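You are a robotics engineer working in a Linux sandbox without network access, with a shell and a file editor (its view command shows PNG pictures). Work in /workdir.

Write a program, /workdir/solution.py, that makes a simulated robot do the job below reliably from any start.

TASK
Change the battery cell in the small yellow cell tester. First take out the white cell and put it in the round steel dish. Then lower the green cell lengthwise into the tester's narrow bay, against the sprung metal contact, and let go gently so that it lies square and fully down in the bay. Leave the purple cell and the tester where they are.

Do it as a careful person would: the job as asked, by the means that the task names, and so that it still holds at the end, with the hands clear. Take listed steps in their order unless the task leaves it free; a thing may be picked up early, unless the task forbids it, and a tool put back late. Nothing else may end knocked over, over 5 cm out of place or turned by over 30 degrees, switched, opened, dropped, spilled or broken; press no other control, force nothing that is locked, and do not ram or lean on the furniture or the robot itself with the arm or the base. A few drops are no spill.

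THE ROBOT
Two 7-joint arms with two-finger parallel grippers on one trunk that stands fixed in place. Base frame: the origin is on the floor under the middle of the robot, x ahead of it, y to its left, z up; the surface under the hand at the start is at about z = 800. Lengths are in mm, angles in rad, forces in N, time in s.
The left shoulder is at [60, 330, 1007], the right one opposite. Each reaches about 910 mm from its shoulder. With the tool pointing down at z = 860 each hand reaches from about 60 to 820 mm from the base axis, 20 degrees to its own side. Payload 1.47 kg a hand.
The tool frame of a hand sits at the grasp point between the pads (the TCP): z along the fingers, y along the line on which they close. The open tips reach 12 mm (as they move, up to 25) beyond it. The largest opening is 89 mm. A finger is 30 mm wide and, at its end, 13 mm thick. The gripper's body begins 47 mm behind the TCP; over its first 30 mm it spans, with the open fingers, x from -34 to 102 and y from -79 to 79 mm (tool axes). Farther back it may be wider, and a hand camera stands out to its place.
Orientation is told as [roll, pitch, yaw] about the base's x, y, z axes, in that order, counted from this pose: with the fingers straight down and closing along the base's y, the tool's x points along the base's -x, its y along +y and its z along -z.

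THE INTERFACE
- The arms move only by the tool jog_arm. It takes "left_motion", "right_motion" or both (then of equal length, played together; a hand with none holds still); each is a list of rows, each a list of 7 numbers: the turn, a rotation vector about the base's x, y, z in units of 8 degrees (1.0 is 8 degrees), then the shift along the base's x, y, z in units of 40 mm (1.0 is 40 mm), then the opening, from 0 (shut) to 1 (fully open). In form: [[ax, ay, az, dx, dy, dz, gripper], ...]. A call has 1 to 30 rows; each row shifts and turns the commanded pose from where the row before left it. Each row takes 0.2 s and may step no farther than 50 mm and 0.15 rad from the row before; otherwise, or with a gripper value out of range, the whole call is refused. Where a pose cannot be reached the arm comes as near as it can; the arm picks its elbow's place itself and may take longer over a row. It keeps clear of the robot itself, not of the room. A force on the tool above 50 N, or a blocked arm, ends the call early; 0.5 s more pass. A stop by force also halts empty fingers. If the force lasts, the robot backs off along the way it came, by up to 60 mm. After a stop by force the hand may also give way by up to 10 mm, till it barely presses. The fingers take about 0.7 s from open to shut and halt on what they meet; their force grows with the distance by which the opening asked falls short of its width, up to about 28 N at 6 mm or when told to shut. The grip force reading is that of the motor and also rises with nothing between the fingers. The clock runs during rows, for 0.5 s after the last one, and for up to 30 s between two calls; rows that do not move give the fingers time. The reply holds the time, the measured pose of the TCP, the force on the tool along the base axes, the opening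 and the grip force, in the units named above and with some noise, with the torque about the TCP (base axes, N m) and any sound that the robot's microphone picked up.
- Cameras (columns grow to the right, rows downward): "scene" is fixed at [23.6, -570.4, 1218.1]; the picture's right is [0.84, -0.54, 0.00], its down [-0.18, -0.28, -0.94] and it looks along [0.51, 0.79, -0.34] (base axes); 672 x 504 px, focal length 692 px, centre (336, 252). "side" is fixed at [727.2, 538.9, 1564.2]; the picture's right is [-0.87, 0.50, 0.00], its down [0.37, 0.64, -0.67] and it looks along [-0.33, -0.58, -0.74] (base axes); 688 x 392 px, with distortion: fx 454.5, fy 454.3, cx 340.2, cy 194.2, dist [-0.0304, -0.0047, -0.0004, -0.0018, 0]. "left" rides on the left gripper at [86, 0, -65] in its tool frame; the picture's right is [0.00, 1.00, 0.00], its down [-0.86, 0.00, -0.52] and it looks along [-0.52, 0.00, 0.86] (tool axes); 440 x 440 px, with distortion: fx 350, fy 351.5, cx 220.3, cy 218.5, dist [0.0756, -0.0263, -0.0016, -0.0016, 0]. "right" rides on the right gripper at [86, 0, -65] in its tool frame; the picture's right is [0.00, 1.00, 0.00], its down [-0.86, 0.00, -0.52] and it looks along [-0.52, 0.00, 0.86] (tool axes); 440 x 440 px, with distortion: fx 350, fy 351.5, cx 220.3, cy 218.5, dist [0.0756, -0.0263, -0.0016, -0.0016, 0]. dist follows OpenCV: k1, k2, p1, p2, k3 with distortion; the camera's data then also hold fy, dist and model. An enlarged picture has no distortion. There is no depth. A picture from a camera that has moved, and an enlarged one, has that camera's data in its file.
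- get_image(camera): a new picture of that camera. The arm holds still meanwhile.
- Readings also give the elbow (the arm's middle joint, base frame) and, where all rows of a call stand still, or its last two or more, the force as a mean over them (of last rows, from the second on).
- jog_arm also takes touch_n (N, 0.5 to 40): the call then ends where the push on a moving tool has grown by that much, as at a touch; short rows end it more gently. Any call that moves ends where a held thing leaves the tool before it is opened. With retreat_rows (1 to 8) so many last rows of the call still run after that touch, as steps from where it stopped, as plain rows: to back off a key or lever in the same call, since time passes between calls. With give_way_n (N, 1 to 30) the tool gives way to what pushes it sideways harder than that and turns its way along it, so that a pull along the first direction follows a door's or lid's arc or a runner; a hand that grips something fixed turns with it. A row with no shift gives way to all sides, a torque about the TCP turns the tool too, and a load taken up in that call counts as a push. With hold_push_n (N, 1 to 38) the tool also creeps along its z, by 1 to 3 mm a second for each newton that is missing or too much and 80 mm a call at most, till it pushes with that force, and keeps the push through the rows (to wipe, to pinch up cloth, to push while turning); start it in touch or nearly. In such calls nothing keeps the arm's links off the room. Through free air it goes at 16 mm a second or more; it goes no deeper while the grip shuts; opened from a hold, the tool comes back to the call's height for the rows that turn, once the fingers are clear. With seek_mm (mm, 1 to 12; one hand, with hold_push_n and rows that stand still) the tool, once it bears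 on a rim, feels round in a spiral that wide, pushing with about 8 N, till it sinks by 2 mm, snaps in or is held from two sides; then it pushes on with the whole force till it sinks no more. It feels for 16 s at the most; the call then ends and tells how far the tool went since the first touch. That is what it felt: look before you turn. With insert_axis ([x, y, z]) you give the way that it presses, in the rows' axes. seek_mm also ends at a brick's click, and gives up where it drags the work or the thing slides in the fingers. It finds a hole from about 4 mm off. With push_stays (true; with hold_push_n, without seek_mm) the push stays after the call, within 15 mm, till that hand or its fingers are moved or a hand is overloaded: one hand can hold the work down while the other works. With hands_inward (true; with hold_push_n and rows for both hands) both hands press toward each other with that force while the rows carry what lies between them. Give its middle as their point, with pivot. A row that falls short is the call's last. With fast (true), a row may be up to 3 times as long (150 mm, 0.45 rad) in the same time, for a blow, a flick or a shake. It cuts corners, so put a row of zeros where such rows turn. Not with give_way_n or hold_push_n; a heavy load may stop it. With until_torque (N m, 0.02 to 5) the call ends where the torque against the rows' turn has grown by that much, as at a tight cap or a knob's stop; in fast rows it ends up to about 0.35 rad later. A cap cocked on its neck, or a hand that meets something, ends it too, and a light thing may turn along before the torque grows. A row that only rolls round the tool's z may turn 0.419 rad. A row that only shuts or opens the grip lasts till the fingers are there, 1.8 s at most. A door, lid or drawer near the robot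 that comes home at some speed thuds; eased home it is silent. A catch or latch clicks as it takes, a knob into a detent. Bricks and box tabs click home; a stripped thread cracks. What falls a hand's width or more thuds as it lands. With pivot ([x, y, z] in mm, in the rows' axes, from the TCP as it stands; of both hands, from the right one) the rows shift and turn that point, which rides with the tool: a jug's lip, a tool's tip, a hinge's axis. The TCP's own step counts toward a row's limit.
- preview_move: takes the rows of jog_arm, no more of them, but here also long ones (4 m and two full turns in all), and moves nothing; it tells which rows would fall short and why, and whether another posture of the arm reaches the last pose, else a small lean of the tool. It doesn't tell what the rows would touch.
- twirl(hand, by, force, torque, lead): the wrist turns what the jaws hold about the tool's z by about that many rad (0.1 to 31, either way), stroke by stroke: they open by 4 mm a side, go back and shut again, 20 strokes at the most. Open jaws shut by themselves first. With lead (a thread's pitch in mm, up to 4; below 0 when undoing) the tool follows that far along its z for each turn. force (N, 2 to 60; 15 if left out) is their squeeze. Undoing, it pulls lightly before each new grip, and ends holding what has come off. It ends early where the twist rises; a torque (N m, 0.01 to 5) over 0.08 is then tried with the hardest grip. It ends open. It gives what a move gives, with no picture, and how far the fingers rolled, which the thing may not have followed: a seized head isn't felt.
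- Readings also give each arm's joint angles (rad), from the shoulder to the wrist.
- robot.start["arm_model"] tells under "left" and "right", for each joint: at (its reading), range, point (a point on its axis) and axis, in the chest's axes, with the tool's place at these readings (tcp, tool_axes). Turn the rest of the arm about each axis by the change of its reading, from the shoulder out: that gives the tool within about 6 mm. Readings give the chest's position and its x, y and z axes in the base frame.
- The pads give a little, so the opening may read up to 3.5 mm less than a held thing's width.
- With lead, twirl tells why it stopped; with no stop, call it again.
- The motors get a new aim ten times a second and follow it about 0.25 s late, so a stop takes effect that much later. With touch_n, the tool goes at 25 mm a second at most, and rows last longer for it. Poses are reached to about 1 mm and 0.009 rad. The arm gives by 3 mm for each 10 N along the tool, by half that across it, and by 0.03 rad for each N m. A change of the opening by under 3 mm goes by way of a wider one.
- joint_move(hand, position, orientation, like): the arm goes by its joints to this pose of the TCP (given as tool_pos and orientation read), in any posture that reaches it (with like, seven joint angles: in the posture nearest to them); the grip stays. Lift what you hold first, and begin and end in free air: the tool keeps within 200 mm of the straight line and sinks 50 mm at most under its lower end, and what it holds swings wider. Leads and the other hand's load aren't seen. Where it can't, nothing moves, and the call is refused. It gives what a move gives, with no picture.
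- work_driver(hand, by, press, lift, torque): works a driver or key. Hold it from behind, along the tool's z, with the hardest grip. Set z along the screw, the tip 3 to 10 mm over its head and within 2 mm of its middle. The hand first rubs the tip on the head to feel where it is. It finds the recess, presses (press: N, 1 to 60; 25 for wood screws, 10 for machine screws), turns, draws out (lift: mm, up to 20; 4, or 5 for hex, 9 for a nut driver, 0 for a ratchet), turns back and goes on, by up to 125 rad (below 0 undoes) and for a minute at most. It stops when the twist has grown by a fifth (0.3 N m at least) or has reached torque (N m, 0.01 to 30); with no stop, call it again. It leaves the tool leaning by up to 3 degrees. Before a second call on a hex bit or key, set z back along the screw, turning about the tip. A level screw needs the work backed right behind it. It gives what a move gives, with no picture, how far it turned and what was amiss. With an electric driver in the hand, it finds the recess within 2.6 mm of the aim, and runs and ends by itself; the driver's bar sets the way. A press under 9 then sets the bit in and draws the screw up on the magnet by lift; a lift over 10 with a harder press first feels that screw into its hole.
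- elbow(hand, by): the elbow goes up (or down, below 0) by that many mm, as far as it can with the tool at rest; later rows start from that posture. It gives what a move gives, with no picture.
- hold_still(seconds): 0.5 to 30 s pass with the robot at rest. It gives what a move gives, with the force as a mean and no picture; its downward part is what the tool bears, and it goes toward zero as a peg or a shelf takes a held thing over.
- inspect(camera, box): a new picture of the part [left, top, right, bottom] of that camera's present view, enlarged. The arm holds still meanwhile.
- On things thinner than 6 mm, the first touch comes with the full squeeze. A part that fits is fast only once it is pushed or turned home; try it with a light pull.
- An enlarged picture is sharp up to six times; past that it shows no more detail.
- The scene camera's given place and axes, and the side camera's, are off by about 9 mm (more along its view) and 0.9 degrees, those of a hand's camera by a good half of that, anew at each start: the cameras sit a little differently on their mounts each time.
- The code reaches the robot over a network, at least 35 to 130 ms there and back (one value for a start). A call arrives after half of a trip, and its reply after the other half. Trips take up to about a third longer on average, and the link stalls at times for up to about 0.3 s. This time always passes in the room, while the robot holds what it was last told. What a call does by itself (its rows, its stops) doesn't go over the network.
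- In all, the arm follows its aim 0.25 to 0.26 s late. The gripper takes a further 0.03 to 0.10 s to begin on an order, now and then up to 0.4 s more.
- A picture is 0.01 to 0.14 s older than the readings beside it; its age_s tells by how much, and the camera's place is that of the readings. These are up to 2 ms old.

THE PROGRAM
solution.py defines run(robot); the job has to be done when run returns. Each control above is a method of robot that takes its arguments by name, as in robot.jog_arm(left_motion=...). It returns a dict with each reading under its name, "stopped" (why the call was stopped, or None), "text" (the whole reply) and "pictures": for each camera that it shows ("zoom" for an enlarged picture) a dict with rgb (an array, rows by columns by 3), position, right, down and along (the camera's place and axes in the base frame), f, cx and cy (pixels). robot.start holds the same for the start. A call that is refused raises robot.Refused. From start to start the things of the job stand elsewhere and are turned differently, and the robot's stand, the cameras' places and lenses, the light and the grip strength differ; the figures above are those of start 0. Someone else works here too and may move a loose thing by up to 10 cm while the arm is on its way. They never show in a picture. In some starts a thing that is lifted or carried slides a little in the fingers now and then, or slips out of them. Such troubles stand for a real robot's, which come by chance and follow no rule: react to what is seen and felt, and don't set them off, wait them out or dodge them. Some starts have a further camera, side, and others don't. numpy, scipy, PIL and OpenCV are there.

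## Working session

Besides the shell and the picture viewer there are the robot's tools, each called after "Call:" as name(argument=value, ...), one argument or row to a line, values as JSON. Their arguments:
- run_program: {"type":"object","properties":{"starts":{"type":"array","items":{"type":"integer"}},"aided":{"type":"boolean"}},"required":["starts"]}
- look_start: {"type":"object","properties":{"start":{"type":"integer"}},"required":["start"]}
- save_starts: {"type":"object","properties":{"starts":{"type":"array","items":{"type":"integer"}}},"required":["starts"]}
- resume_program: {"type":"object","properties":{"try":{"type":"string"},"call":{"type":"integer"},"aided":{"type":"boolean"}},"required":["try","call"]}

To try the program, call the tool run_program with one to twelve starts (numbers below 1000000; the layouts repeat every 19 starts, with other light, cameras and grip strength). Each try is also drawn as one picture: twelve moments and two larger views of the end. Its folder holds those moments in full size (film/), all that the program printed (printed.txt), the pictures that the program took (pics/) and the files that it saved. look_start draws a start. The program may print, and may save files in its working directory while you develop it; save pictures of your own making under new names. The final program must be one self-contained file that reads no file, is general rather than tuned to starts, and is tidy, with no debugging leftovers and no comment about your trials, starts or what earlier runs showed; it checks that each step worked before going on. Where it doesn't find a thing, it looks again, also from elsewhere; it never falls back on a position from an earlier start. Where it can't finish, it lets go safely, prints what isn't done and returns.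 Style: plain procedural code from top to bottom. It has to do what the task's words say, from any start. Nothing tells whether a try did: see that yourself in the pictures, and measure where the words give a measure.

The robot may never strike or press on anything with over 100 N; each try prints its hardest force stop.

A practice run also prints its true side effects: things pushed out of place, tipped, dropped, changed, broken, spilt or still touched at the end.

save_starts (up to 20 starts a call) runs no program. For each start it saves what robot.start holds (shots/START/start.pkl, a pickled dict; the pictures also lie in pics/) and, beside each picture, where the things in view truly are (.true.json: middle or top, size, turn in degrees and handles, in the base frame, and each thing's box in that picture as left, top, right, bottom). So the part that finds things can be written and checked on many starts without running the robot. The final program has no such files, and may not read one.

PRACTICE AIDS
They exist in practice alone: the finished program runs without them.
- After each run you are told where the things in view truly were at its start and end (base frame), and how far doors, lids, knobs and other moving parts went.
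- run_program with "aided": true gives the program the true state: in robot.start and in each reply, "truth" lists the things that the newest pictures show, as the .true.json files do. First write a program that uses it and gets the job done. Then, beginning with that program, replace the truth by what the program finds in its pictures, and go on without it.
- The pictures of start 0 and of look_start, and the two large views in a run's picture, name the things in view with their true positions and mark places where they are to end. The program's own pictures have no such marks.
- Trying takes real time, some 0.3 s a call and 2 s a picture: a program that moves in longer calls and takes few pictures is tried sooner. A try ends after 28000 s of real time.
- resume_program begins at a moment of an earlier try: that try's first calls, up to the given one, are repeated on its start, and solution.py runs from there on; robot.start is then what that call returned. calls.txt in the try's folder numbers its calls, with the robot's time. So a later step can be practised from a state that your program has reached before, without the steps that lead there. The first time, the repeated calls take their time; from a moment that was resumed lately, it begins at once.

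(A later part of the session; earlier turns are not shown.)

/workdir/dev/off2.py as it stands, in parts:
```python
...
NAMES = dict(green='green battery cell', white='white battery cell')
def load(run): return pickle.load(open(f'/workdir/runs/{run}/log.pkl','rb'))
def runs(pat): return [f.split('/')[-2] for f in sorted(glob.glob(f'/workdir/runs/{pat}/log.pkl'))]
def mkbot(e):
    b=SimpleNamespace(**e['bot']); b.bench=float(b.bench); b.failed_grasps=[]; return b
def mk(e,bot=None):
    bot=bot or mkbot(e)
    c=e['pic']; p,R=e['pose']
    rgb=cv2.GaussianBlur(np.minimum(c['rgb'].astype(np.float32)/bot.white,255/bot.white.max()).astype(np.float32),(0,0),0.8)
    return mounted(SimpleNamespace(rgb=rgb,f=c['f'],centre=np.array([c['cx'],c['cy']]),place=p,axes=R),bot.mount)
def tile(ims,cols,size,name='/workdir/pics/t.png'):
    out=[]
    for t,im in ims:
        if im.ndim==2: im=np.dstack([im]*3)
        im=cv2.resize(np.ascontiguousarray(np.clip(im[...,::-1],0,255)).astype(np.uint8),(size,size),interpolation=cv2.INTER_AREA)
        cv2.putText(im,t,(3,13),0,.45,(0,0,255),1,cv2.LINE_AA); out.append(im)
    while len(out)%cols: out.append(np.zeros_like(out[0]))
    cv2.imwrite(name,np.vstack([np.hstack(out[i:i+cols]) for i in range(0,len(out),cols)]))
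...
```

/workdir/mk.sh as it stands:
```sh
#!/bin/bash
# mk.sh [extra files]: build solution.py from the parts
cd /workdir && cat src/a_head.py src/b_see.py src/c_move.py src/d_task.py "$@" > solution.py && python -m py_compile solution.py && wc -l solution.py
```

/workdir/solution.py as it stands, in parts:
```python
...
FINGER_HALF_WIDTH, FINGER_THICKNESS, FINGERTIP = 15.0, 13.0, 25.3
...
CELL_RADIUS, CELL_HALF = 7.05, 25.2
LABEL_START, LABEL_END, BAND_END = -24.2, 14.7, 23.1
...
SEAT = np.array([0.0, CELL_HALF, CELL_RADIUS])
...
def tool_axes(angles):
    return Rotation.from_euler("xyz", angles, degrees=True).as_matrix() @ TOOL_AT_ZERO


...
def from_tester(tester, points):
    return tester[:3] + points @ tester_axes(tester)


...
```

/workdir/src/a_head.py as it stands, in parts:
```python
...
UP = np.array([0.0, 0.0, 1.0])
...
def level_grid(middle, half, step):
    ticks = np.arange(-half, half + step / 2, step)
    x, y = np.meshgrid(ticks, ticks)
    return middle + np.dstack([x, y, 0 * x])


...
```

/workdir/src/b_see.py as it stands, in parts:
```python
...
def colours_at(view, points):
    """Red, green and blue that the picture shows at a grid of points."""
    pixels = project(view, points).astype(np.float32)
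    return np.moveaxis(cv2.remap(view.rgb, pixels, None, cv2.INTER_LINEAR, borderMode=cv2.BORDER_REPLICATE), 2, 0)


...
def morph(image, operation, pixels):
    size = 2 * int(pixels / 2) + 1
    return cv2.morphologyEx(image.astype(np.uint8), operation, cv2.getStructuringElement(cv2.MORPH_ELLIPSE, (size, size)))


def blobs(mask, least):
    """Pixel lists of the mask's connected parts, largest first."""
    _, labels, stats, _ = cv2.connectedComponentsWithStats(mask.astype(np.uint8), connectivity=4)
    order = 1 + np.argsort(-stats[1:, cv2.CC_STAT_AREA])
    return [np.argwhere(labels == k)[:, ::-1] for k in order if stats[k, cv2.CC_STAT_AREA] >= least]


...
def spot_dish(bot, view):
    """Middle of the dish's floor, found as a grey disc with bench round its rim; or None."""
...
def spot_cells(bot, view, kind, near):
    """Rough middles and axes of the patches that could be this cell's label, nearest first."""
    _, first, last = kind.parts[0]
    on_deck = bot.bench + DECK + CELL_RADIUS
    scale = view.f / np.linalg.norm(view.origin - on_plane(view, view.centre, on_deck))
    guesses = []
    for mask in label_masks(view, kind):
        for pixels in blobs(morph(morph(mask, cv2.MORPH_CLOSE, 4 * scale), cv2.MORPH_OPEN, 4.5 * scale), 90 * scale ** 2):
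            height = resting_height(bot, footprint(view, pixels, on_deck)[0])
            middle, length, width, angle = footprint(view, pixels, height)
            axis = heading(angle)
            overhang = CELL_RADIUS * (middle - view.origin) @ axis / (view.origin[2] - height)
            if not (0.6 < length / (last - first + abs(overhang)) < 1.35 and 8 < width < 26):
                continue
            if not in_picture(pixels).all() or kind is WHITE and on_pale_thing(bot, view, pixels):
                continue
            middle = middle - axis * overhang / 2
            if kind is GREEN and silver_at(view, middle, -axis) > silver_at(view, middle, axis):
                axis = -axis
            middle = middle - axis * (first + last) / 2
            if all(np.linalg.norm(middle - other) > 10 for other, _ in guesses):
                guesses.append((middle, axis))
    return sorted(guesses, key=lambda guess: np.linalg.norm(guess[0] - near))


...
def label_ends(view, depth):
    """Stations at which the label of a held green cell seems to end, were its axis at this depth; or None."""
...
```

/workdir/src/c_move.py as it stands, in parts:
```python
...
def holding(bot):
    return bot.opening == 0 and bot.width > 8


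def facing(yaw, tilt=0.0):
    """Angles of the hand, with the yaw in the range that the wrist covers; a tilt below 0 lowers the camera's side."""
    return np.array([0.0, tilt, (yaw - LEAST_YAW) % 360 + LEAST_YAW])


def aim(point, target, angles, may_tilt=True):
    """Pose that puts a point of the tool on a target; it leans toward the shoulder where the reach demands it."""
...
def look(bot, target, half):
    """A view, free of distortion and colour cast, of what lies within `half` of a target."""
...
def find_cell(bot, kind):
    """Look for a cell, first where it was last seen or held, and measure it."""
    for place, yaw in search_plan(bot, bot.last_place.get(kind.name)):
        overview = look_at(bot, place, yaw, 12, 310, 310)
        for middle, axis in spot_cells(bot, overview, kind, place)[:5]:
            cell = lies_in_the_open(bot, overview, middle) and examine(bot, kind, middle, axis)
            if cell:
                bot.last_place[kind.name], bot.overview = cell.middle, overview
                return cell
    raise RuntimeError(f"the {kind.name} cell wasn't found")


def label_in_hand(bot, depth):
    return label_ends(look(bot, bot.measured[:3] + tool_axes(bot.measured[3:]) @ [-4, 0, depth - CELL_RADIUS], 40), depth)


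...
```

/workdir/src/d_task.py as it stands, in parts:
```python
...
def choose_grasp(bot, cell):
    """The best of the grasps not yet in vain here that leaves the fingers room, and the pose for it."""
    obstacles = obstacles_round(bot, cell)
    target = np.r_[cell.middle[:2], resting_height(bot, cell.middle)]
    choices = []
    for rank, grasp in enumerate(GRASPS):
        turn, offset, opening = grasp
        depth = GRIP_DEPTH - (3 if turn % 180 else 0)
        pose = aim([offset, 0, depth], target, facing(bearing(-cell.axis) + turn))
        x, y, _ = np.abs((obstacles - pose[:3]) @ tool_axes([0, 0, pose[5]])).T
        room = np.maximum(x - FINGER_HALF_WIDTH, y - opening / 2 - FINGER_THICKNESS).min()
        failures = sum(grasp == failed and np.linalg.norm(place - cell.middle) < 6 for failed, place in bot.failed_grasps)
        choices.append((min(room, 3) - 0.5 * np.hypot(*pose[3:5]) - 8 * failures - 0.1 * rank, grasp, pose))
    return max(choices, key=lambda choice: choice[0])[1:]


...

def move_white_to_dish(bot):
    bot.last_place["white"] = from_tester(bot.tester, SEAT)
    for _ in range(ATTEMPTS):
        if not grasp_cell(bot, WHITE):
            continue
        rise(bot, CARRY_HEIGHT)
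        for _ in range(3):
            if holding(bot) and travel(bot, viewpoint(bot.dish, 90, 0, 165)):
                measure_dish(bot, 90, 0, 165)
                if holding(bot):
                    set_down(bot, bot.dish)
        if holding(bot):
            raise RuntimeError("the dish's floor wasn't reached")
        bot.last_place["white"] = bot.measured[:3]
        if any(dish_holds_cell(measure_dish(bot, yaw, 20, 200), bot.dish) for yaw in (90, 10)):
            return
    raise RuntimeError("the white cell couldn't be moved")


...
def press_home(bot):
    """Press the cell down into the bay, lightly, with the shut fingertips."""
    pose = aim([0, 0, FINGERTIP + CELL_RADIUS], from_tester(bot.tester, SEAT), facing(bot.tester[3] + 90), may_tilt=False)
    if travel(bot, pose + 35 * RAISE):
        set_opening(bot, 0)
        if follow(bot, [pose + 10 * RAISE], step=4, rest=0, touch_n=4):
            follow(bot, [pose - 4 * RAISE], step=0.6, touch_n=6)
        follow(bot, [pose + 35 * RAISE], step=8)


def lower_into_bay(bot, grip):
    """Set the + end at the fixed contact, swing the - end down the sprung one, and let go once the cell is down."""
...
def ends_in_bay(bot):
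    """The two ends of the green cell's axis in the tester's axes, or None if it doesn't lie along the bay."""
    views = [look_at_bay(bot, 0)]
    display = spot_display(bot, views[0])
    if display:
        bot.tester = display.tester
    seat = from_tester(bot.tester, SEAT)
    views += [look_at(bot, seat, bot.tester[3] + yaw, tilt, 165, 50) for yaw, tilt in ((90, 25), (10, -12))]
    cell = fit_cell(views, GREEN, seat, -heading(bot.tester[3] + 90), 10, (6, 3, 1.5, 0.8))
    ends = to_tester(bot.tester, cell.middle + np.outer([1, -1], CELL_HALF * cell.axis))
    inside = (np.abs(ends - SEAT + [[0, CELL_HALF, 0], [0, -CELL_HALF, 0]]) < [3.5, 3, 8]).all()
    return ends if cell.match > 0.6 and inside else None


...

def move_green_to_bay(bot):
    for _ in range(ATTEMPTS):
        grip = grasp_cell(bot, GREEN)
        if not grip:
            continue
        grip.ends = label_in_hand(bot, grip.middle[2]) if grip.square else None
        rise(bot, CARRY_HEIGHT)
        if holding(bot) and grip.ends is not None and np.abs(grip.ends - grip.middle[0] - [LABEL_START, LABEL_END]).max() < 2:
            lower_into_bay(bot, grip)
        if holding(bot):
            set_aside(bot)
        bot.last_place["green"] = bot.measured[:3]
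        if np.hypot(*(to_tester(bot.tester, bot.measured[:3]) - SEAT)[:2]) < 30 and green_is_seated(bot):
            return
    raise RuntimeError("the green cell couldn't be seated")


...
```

Call:
run_program(
  starts=[31,32,33,34,35],
  aided=true,
)

```text
start 31: the program ran to its end; ended at 147 s after 77 calls; force stops 0; side effects: none; picture: runs/021_start31/film.png
truly, at the start (base frame, mm): white battery cell middle [689.0, 171.0, 823.0], turned -90.0 degrees; dish top [353.0, -103.0, 814.0], turned 70.0 degrees; green battery cell middle [552.0, 81.0, 807.0], turned -8.0 degrees; tester bay top [669.0, 171.0, 816.0], turned -90.0 degrees; kitchen scale tare button middle [514.0, 385.0, 819.0], slid to -0.0 (shut 0.0, open 2.0); steel parts dish middle [353.0, -103.0, 821.0], turned 70.0 degrees; grey resin ball cup middle [620.0, 270.0, 806.0], turned -90.0 degrees; lab beaker middle [710.0, -95.0, 847.0], turned -90.0 degrees; cell tester key middle [638.0, 142.0, 818.0], slid to -0.0 (shut 0.0, open 2.0); sprung contact middle [669.0, 195.0, 824.0], slid to -0.0 (shut 0.0, open 5.0); kitchen scale middle [600.0, 440.0, 809.0], turned -90.0 degrees; cell tester middle [660.0, 170.0, 814.0], turned -90.0 degrees; purple battery cell middle [659.0, 50.0, 807.0], turned -90.0 degrees; white resin ball cup middle [700.0, 280.0, 806.0], turned -90.0 degrees; ultrasonic bath start key middle [818.0, 40.0, 867.0], slid to -0.0 (shut 0.0, open 2.0)
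truly, at the end (base frame, mm): white battery cell middle [343.0, -54.0, 821.0], turned -169.0 degrees; dish top [353.0, -103.0, 814.0], turned 70.0 degrees; green battery cell middle [552.0, 81.0, 807.0], turned -8.0 degrees; tester bay top [669.0, 171.0, 816.0], turned -90.0 degrees; cell tester key middle [638.0, 142.0, 818.0], slid to -0.0 (shut 0.0, open 2.0); purple battery cell middle [659.0, 50.0, 807.0], turned -90.0 degrees; steel parts dish middle [353.0, -103.0, 821.0], turned 70.0 degrees; cell tester middle [660.0, 170.0, 814.0], turned -90.0 degrees; sprung contact middle [669.0, 195.0, 824.0], slid to -0.0 (shut 0.0, open 5.0); lab beaker middle [710.0, -95.0, 847.0], turned -90.0 degrees; grey resin ball cup middle [620.0, 270.0, 806.0], turned -90.0 degrees; white resin ball cup middle [700.0, 280.0, 806.0], turned -90.0 degrees; kitchen scale tare button middle [514.0, 385.0, 819.0], slid to -0.0 (shut 0.0, open 2.0)
truly, parts that move: kitchen scale tare button slides from 0 (shut) to 2 (open) mm: -0 at the start, -0 to -0 on the way, -0 at the end; cell tester key slides from 0 (shut) to 2 (open) mm: -0 at the start, -0 to -0 on the way, -0 at the end; sprung contact slides from 0 (shut) to 5 (open) mm: -0 at the start, -0 to -0 on the way, -0 at the end; ultrasonic bath start key slides from 0 (shut) to 2 (open) mm: -0 at the start, -0 to -0 on the way, -0 at the end; curing time dial turns from 0 (shut) to 180 (open) degrees: 0 at the start, 0 to 0 on the way, 0 at the end; curing box start key slides from 0 (shut) to 2 (open) mm: -0 at the start, -0 to -0 on the way, -0 at the end; curing box lid turns from 0 (shut) to 100 (open) degrees: -0 at the start, -0 to -0 on the way, -0 at the end
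56 cal [669.2, 144.3, 816.0, -0.1] 10
123 white at [-9.7 48.   7. ] 162
Done: the white cell is in the dish and the green cell is seated in the bay.
147 end 22

start 32: the program ran to its end; ended at 136 s after 68 calls; force stops 0; side effects: none; picture: runs/021_start32/film.png
truly, at the start (base frame, mm): white battery cell middle [739.0, 221.0, 823.0], turned -90.0 degrees; dish top [558.0, -56.0, 814.0], turned 114.0 degrees; green battery cell middle [543.0, 142.0, 807.0], turned 87.0 degrees; tester bay top [719.0, 221.0, 816.0], turned -90.0 degrees; kitchen scale tare button middle [564.0, 435.0, 819.0], slid to -0.0 (shut 0.0, open 2.0); steel parts dish middle [558.0, -56.0, 821.0], turned 114.0 degrees; grey resin ball cup middle [670.0, 320.0, 806.0], turned -90.0 degrees; kitchen scale middle [650.0, 490.0, 809.0], turned -90.0 degrees; cell tester key middle [688.0, 192.0, 818.0], slid to -0.0 (shut 0.0, open 2.0); sprung contact middle [719.0, 245.0, 824.0], slid to -0.0 (shut 0.0, open 5.0); cell tester middle [710.0, 220.0, 814.0], turned -90.0 degrees; white resin ball cup middle [750.0, 330.0, 806.0], turned -90.0 degrees
truly, at the end (base frame, mm): white battery cell middle [517.0, -84.0, 821.0], turned -59.0 degrees; dish top [558.0, -56.0, 814.0], turned 114.0 degrees; green battery cell middle [543.0, 142.0, 807.0], turned 87.0 degrees; tester bay top [719.0, 221.0, 816.0], turned -90.0 degrees; steel parts dish middle [558.0, -56.0, 821.0], turned 114.0 degrees; purple battery cell middle [709.0, 100.0, 807.0], turned -90.0 degrees; cell tester key middle [688.0, 192.0, 818.0], slid to -0.0 (shut 0.0, open 2.0); lab beaker middle [760.0, -45.0, 847.0], turned -90.0 degrees; cell tester middle [710.0, 220.0, 814.0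], turned -90.0 degrees; sprung contact middle [719.0, 245.0, 824.0], slid to -0.0 (shut 0.0, open 5.0); grey resin ball cup middle [670.0, 320.0, 806.0], turned -90.0 degrees; ultrasonic bath start key middle [868.0, 90.0, 867.0], slid to -0.0 (shut 0.0, open 2.0)
truly, parts that move: kitchen scale tare button slides from 0 (shut) to 2 (open) mm: -0 at the start, -0 to -0 on the way, -0 at the end; cell tester key slides from 0 (shut) to 2 (open) mm: -0 at the start, -0 to -0 on the way, -0 at the end; sprung contact slides from 0 (shut) to 5 (open) mm: -0 at the start, -0 to -0 on the way, -0 at the end; ultrasonic bath start key slides from 0 (shut) to 2 (open) mm: -0 at the start, -0 to -0 on the way, -0 at the end; curing time dial turns from 0 (shut) to 180 (open) degrees: 0 at the start, 0 to 0 on the way, 0 at the end; curing box start key slides from 0 (shut) to 2 (open) mm: -0 at the start, -0 to -0 on the way, -0 at the end; curing box lid turns from 0 (shut) to 100 (open) degrees: -0 at the start, -0 to -0 on the way, -0 at the end; ultrasonic bath lid turns from 0 (shut) to 105 (open) degrees: 105 at the start, 105 to 105 on the way, 105 at the end
62 cal [719.2, 194.2, 815.7, -0.1] 10
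112 white at [-40.7 -28.5   7.3] 23
Done: the white cell is in the dish and the green cell is seated in the bay.
136 end 19

start 33: the program ran to its end; ended at 138 s after 70 calls; force stops 0; side effects: none; picture: runs/021_start33/film.png
truly, at the start (base frame, mm): white battery cell middle [689.0, 172.0, 823.0], turned -90.0 degrees; dish top [496.0, -34.0, 814.0], turned -89.0 degrees; green battery cell middle [470.0, 82.0, 807.0], turned 163.0 degrees; tester bay top [669.0, 172.0, 816.0], turned -90.0 degrees; steel parts dish middle [496.0, -34.0, 821.0], turned -89.0 degrees; lab beaker middle [710.0, -95.0, 847.0], turned -90.0 degrees; kitchen scale tare button middle [514.0, 385.0, 819.0], slid to -0.0 (shut 0.0, open 2.0); purple battery cell middle [659.0, 50.0, 807.0], turned -90.0 degrees; grey resin ball cup middle [620.0, 270.0, 806.0], turned -90.0 degrees; cell tester key middle [638.0, 142.0, 818.0], slid to -0.0 (shut 0.0, open 2.0); kitchen scale middle [600.0, 440.0, 809.0], turned -90.0 degrees; sprung contact middle [669.0, 195.0, 824.0], slid to -0.0 (shut 0.0, open 5.0); cell tester middle [660.0, 170.0, 814.0], turned -90.0 degrees; ultrasonic bath start key middle [818.0, 40.0, 867.0], slid to -0.0 (shut 0.0, open 2.0); white resin ball cup middle [700.0, 280.0, 806.0], turned -90.0 degrees
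truly, at the end (base frame, mm): white battery cell middle [520.0, 3.0, 821.0], turned -27.0 degrees; dish top [496.0, -34.0, 814.0], turned -88.0 degrees; green battery cell middle [470.0, 82.0, 807.0], turned 163.0 degrees; tester bay top [669.0, 172.0, 816.0], turned -90.0 degrees; steel parts dish middle [496.0, -34.0, 821.0], turned -88.0 degrees; cell tester key middle [638.0, 142.0, 818.0], slid to -0.0 (shut 0.0, open 2.0); purple battery cell middle [659.0, 50.0, 807.0], turned -90.0 degrees; cell tester middle [660.0, 170.0, 814.0], turned -90.0 degrees; sprung contact middle [669.0, 195.0, 824.0], slid to -0.0 (shut 0.0, open 5.0); lab beaker middle [710.0, -95.0, 847.0], turned -90.0 degrees; grey resin ball cup middle [620.0, 270.0, 806.0], turned -90.0 degrees; ultrasonic bath start key middle [818.0, 40.0, 867.0], slid to -0.0 (shut 0.0, open 2.0); white resin ball cup middle [700.0, 280.0, 806.0], turned -90.0 degrees; kitchen scale tare button middle [514.0, 385.0, 819.0], slid to -0.0 (shut 0.0, open 2.0)
truly, parts that move: kitchen scale tare button slides from 0 (shut) to 2 (open) mm: -0 at the start, -0 to -0 on the way, -0 at the end; cell tester key slides from 0 (shut) to 2 (open) mm: -0 at the start, -0 to -0 on the way, -0 at the end; sprung contact slides from 0 (shut) to 5 (open) mm: -0 at the start, -0 to -0 on the way, -0 at the end; ultrasonic bath start key slides from 0 (shut) to 2 (open) mm: -0 at the start, -0 to -0 on the way, -0 at the end; curing time dial turns from 0 (shut) to 180 (open) degrees: 0 at the start, 0 to 0 on the way, 0 at the end; curing box start key slides from 0 (shut) to 2 (open) mm: -0 at the start, -0 to -0 on the way, -0 at the end; curing box lid turns from 0 (shut) to 100 (open) degrees: -0 at the start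, -0 to -0 on the way, -0 at the end
58 cal [669.3, 144.4, 815.8, 0.0] 10
103 stop set_down/travel/glide short [-4.8 -6.5 -0. ] w 0.0 SLIP
113 white at [23.7 36.6  7.2] 147
Done: the white cell is in the dish and the green cell is seated in the bay.
138 end 19

start 34: the program ran to its end; ended at 135 s after 70 calls; force stops 0; side effects: none; picture: runs/021_start34/film.png
truly, at the start (base frame, mm): white battery cell middle [689.0, 121.0, 823.0], turned -90.0 degrees; dish top [470.0, -84.0, 814.0], turned 173.0 degrees; green battery cell middle [547.0, 51.0, 807.0], turned 29.0 degrees; tester bay top [669.0, 121.0, 816.0], turned -90.0 degrees; steel parts dish middle [470.0, -84.0, 821.0], turned 173.0 degrees; kitchen scale tare button middle [514.0, 335.0, 819.0], slid to -0.0 (shut 0.0, open 2.0); lab beaker middle [710.0, -145.0, 847.0], turned -90.0 degrees; purple battery cell middle [659.0, 0.0, 807.0], turned -90.0 degrees; grey resin ball cup middle [620.0, 220.0, 806.0], turned -90.0 degrees; cell tester key middle [638.0, 92.0, 818.0], slid to -0.0 (shut 0.0, open 2.0); kitchen scale middle [600.0, 390.0, 809.0], turned -90.0 degrees; sprung contact middle [669.0, 145.0, 824.0], slid to -0.0 (shut 0.0, open 5.0); cell tester middle [660.0, 120.0, 814.0], turned -90.0 degrees; white resin ball cup middle [700.0, 230.0, 806.0], turned -90.0 degrees; ultrasonic bath start key middle [818.0, -10.0, 867.0], slid to -0.0 (shut 0.0, open 2.0)
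truly, at the end (base frame, mm): white battery cell middle [517.0, -98.0, 821.0], turned -104.0 degrees; dish top [470.0, -84.0, 814.0], turned 173.0 degrees; green battery cell middle [547.0, 51.0, 807.0], turned 29.0 degrees; tester bay top [669.0, 121.0, 816.0], turned -90.0 degrees; steel parts dish middle [470.0, -84.0, 821.0], turned 173.0 degrees; cell tester key middle [638.0, 92.0, 818.0], slid to -0.0 (shut 0.0, open 2.0); purple battery cell middle [659.0, 0.0, 807.0], turned -90.0 degrees; sprung contact middle [669.0, 145.0, 824.0], slid to -0.0 (shut 0.0, open 5.0); cell tester middle [660.0, 120.0, 814.0], turned -90.0 degrees; grey resin ball cup middle [620.0, 220.0, 806.0], turned -90.0 degrees; lab beaker middle [710.0, -145.0, 847.0], turned -90.0 degrees; kitchen scale tare button middle [514.0, 335.0, 819.0], slid to -0.0 (shut 0.0, open 2.0); ultrasonic bath start key middle [818.0, -10.0, 867.0], slid to -0.0 (shut 0.0, open 2.0); white resin ball cup middle [700.0, 230.0, 806.0], turned -90.0 degrees; curing time dial middle [772.0, 265.0, 826.0], turned to 0.0 degrees (shut 0.0, open 180.0)
truly, parts that move: kitchen scale tare button slides from 0 (shut) to 2 (open) mm: -0 at the start, -0 to -0 on the way, -0 at the end; cell tester key slides from 0 (shut) to 2 (open) mm: -0 at the start, -0 to -0 on the way, -0 at the end; sprung contact slides from 0 (shut) to 5 (open) mm: -0 at the start, -0 to -0 on the way, -0 at the end; ultrasonic bath start key slides from 0 (shut) to 2 (open) mm: -0 at the start, -0 to -0 on the way, -0 at the end; curing time dial turns from 0 (shut) to 180 (open) degrees: 0 at the start, 0 to 0 on the way, 0 at the end; curing box start key slides from 0 (shut) to 2 (open) mm: -0 at the start, -0 to -0 on the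 way, -0 at the end; curing box lid turns from 0 (shut) to 100 (open) degrees: -0 at the start, -0 to -0 on the way, -0 at the end; ultrasonic bath lid turns from 0 (shut) to 105 (open) degrees: 105 at the start, 105 to 105 on the way, 105 at the end
57 cal [669.3, 94.3, 815.9, 0.0] 10
110 white at [ 47.1 -13.6   7.1] 143
Done: the white cell is in the dish and the green cell is seated in the bay.
135 end 19

start 35: the program ran to its end; ended at 133 s after 68 calls; force stops 0; side effects: none; picture: runs/021_start35/film.png
truly, at the start (base frame, mm): white battery cell middle [739.0, 122.0, 823.0], turned -90.0 degrees; dish top [523.0, -141.0, 814.0], turned 6.0 degrees; green battery cell middle [561.0, 105.0, 807.0], turned -47.0 degrees; tester bay top [719.0, 122.0, 816.0], turned -90.0 degrees; kitchen scale tare button middle [564.0, 335.0, 819.0], slid to -0.0 (shut 0.0, open 2.0); steel parts dish middle [523.0, -141.0, 821.0], turned 6.0 degrees; grey resin ball cup middle [670.0, 220.0, 806.0], turned -90.0 degrees; kitchen scale middle [650.0, 390.0, 809.0], turned -90.0 degrees; cell tester key middle [688.0, 92.0, 818.0], slid to -0.0 (shut 0.0, open 2.0); sprung contact middle [719.0, 145.0, 824.0], slid to -0.0 (shut 0.0, open 5.0); cell tester middle [710.0, 120.0, 814.0], turned -90.0 degrees; white resin ball cup middle [750.0, 230.0, 806.0], turned -90.0 degrees
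truly, at the end (base frame, mm): white battery cell middle [486.0, -172.0, 821.0], turned -64.0 degrees; dish top [523.0, -141.0, 814.0], turned 6.0 degrees; green battery cell middle [561.0, 105.0, 807.0], turned -47.0 degrees; tester bay top [719.0, 122.0, 816.0], turned -90.0 degrees; steel parts dish middle [523.0, -141.0, 821.0], turned 6.0 degrees; cell tester key middle [688.0, 92.0, 818.0], slid to -0.0 (shut 0.0, open 2.0); purple battery cell middle [709.0, 0.0, 807.0], turned -90.0 degrees; cell tester middle [710.0, 120.0, 814.0], turned -90.0 degrees; sprung contact middle [719.0, 145.0, 824.0], slid to -0.0 (shut 0.0, open 5.0); grey resin ball cup middle [670.0, 220.0, 806.0], turned -90.0 degrees; kitchen scale tare button middle [564.0, 335.0, 819.0], slid to -0.0 (shut 0.0, open 2.0); lab beaker middle [760.0, -145.0, 847.0], turned -90.0 degrees; white resin ball cup middle [750.0, 230.0, 806.0], turned -90.0 degrees; ultrasonic bath start key middle [868.0, -10.0, 867.0], slid to -0.0 (shut 0.0, open 2.0)
truly, parts that move: kitchen scale tare button slides from 0 (shut) to 2 (open) mm: -0 at the start, -0 to -0 on the way, -0 at the end; cell tester key slides from 0 (shut) to 2 (open) mm: -0 at the start, -0 to -0 on the way, -0 at the end; sprung contact slides from 0 (shut) to 5 (open) mm: -0 at the start, -0 to -0 on the way, -0 at the end; ultrasonic bath start key slides from 0 (shut) to 2 (open) mm: -0 at the start, -0 to -0 on the way, -0 at the end; curing time dial turns from 0 (shut) to 180 (open) degrees: 0 at the start, 0 to 0 on the way, 0 at the end; curing box start key slides from 0 (shut) to 2 (open) mm: -0 at the start, -0 to -0 on the way, -0 at the end; curing box lid turns from 0 (shut) to 100 (open) degrees: -0 at the start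, -0 to -0 on the way, -0 at the end; ultrasonic bath lid turns from 0 (shut) to 105 (open) degrees: 105 at the start, 105 to 105 on the way, 105 at the end
58 cal [719.3, 94.4, 815.9, 0.0] 10
109 white at [-37.1 -31.3   7.1] 8
Done: the white cell is in the dish and the green cell is seated in the bay.
133 end 19
```

```bash
cd /workdir && cat > dev/t10.py <<'EOF'
exec(open('/workdir/dev/off2.py').read())
def score(view,dish,R=50):
    step = 0.4
    middle = dish + 12 * UP
    grid = level_grid(middle, 60, step)
    light = colours_at(view, grid).mean(axis=0)
    marks = morph(light, cv2.MORPH_BLACKHAT, 3 / step) > 0.15 * light + 6
    inside = np.linalg.norm(grid - middle, axis=2) < R
    return (marks & inside).sum() * step ** 2, np.where((marks&inside)[...,None],[255,0,255],np.moveaxis(colours_at(view, grid),0,2))
A=[];B=[];ims=[]
for r in runs('01[5-9]*')+runs('02*'):
    for i,e in enumerate(load(r)):
        if e['tag']!='measure_dish' or e['width']<60: continue
        bot=mkbot(e); v=mk(e,bot); d=spot_dish(bot,v)
        if d is None: print('nodish',r,i); continue
        t=e['truth'].get(NAMES['white']); rr=np.linalg.norm((t['centre']-d)[:2]) if t else 999
        s,im=score(v,d)
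        (A if rr<60 else B).append((round(s,1),round(score(v,d,54)[0],1),round(rr),r,i))
        if r.startswith('021'): ims.append((f'{r[-2:]} {s:.0f}',im))
print(sorted(A)[:10]); print(sorted(B)[::-1][:8],len(A),len(B))
tile(ims,5,230)
EOF
python dev/t10.py
```

```text
[(np.float64(33.4), np.float64(65.3), 50, '021_start31', 21), (np.float64(39.0), np.float64(60.8), 50, '021_start31', 20), (np.float64(43.2), np.float64(82.7), 50, '021_start32', 18), (np.float64(48.5), np.float64(67.5), 44, '021_start33', 16), (np.float64(49.9), np.float64(83.2), 49, '021_start34', 17), (np.float64(50.9), np.float64(61.1), 45, '021_start33', 17), (np.float64(55.7), np.float64(64.6), 45, '021_start33', 18), (np.float64(56.2), np.float64(86.7), 49, '021_start34', 16), (np.float64(56.5), np.float64(77.1), 49, '021_start31', 19), (np.float64(67.0), np.float64(85.6), 49, '021_start34', 18)]
[(np.float64(0.0), np.float64(0.0), 238, '016_start27', 16), (np.float64(0.0), np.float64(0.0), 237, '016_start27', 15), (np.float64(0.0), np.float64(0.0), 222, '018_start28', 27), (np.float64(0.0), np.float64(0.0), 222, '018_start28', 23), (np.float64(0.0), np.float64(0.0), 222, '018_start28', 22), (np.float64(0.0), np.float64(0.0), 221, '018_start28', 28), (np.float64(0.0), np.float64(0.0), 217, '016_start24', 28), (np.float64(0.0), np.float64(0.0), 217, '016_start24', 27)] 35 14
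```

View /workdir/pics/t.png

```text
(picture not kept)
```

```bash
cd /workdir && ./mk.sh && python dev/mock.py; awk 'length>120{print FILENAME":"FNR": "length}' src/*.py; python - <<'EOF'
import ast,re
s=open('/workdir/solution.py').read(); t=ast.parse(s)
names=[n.name for n in t.body if isinstance(n,ast.FunctionDef)]
for n in t.body:
    if isinstance(n,ast.Assign):
        names+= [x.id for tg in n.targets for x in ast.walk(tg) if isinstance(x,ast.Name)]
    if isinstance(n,(ast.Import,ast.ImportFrom)): names+=[a.asname or a.name for a in n.names]
print('unused:',[n for n in names if len(re.findall(r'\b'+n+r'\b',s))<2])
print([w for w in ('truth','open(','pickle','DBG','print(') if w in s], s.count('print('))
EOF
grep -n '' solution.py | awk 'length>126' | cut -c1-150
```

```text
901 solution.py
Not done: put the white cell in the dish; seat the green cell in the tester's bay (the tester wasn't found).
src/b_see.py:25: 122
src/b_see.py:213: 122
src/c_move.py:292: 122
src/d_task.py:26: 122
src/d_task.py:98: 122
src/d_task.py:158: 126
unused: []
['open(', 'print('] 10
866:        if holding(bot) and grip.ends is not None and np.abs(grip.ends - grip.middle[0] - [LABEL_START, LABEL_END]).max() < 2:
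```

```bash
cd /workdir && python - <<'EOF'
def sub(p,a,b):
    s=open(p).read(); assert a in s,(p,a); open(p,'w').write(s.replace(a,b))
for p in ('src/b_see.py','src/c_move.py'): sub(p,'lies_in_the_open','is_surrounded_by_bench')
sub('src/b_see.py','''    return cv2.morphologyEx(image.astype(np.uint8), operation, cv2.getStructuringElement(cv2.MORPH_ELLIPSE, (size, size)))
''','''    disc = cv2.getStructuringElement(cv2.MORPH_ELLIPSE, (size, size))
    return cv2.morphologyEx(image.astype(np.uint8), operation, disc)
''')
sub('src/b_see.py','''        for pixels in blobs(morph(morph(mask, cv2.MORPH_CLOSE, 4 * scale), cv2.MORPH_OPEN, 4.5 * scale), 90 * scale ** 2):
''','''        solid = morph(morph(mask, cv2.MORPH_CLOSE, 4 * scale), cv2.MORPH_OPEN, 4.5 * scale)
        for pixels in blobs(solid, 90 * scale ** 2):
''')
sub('src/c_move.py','''    return label_ends(look(bot, bot.measured[:3] + tool_axes(bot.measured[3:]) @ [-4, 0, depth - CELL_RADIUS], 40), depth)
''','''    label = bot.measured[:3] + tool_axes(bot.measured[3:]) @ [-4, 0, depth - CELL_RADIUS]
    return label_ends(look(bot, label, 40), depth)
''')
sub('src/d_task.py','''        failures = sum(grasp == failed and np.linalg.norm(place - cell.middle) < 6 for failed, place in bot.failed_grasps)
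        choices.append((min(room, 3) - 0.5 * np.hypot(*pose[3:5]) - 8 * failures - 0.1 * rank, grasp, pose))
''','''        merit = min(room, 3) - 0.5 * np.hypot(*pose[3:5]) - 8 * in_vain.count(grasp) - 0.1 * rank
        choices.append((merit, grasp, pose))
''')
sub('src/d_task.py','''    choices = []
    for rank''','''    in_vain = [grasp for grasp, place in bot.failed_grasps if np.linalg.norm(place - cell.middle) < 6]
    choices = []
    for rank''')
sub('src/d_task.py','''    pose = aim([0, 0, FINGERTIP + CELL_RADIUS], from_tester(bot.tester, SEAT), facing(bot.tester[3] + 90), may_tilt=False)
''','''    seat = from_tester(bot.tester, SEAT)
    pose = aim([0, 0, FINGERTIP + CELL_RADIUS], seat, facing(bot.tester[3] + 90), may_tilt=False)
''')
sub('src/d_task.py','''        if holding(bot) and grip.ends is not None and np.abs(grip.ends - grip.middle[0] - [LABEL_START, LABEL_END]).max() < 2:
            lower_into_bay(bot, grip)
''','''        if holding(bot) and fit_for_bay(grip):
            lower_into_bay(bot, grip)
''')
sub('src/d_task.py','''def move_green_to_bay(bot):
''','''def fit_for_bay(grip):
    """Whether the grip is square and the label showed in the hand where it was expected."""
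    return grip.ends is not None and np.abs(grip.ends - grip.middle[0] - [LABEL_START, LABEL_END]).max() < 2


def move_green_to_bay(bot):
    """Carry the green cell to the bay until it is seen seated; a poor grip is mended by way of the bench."""
''')
sub('src/d_task.py','''def move_white_to_dish(bot):
''','''def move_white_to_dish(bot):
    """Carry the white cell to the dish until it is seen lying there."""
''')
EOF
./mk.sh && python dev/mock.py; awk 'length>120{print FILENAME":"FNR": "length}' src/*.py; python -m pyflakes solution.py 2>&1 | head; cp solution.py dev/clean_v1.py
```

```text
913 solution.py
Not done: put the white cell in the dish; seat the green cell in the tester's bay (the tester wasn't found).
python3.13: No module named pyflakes
```

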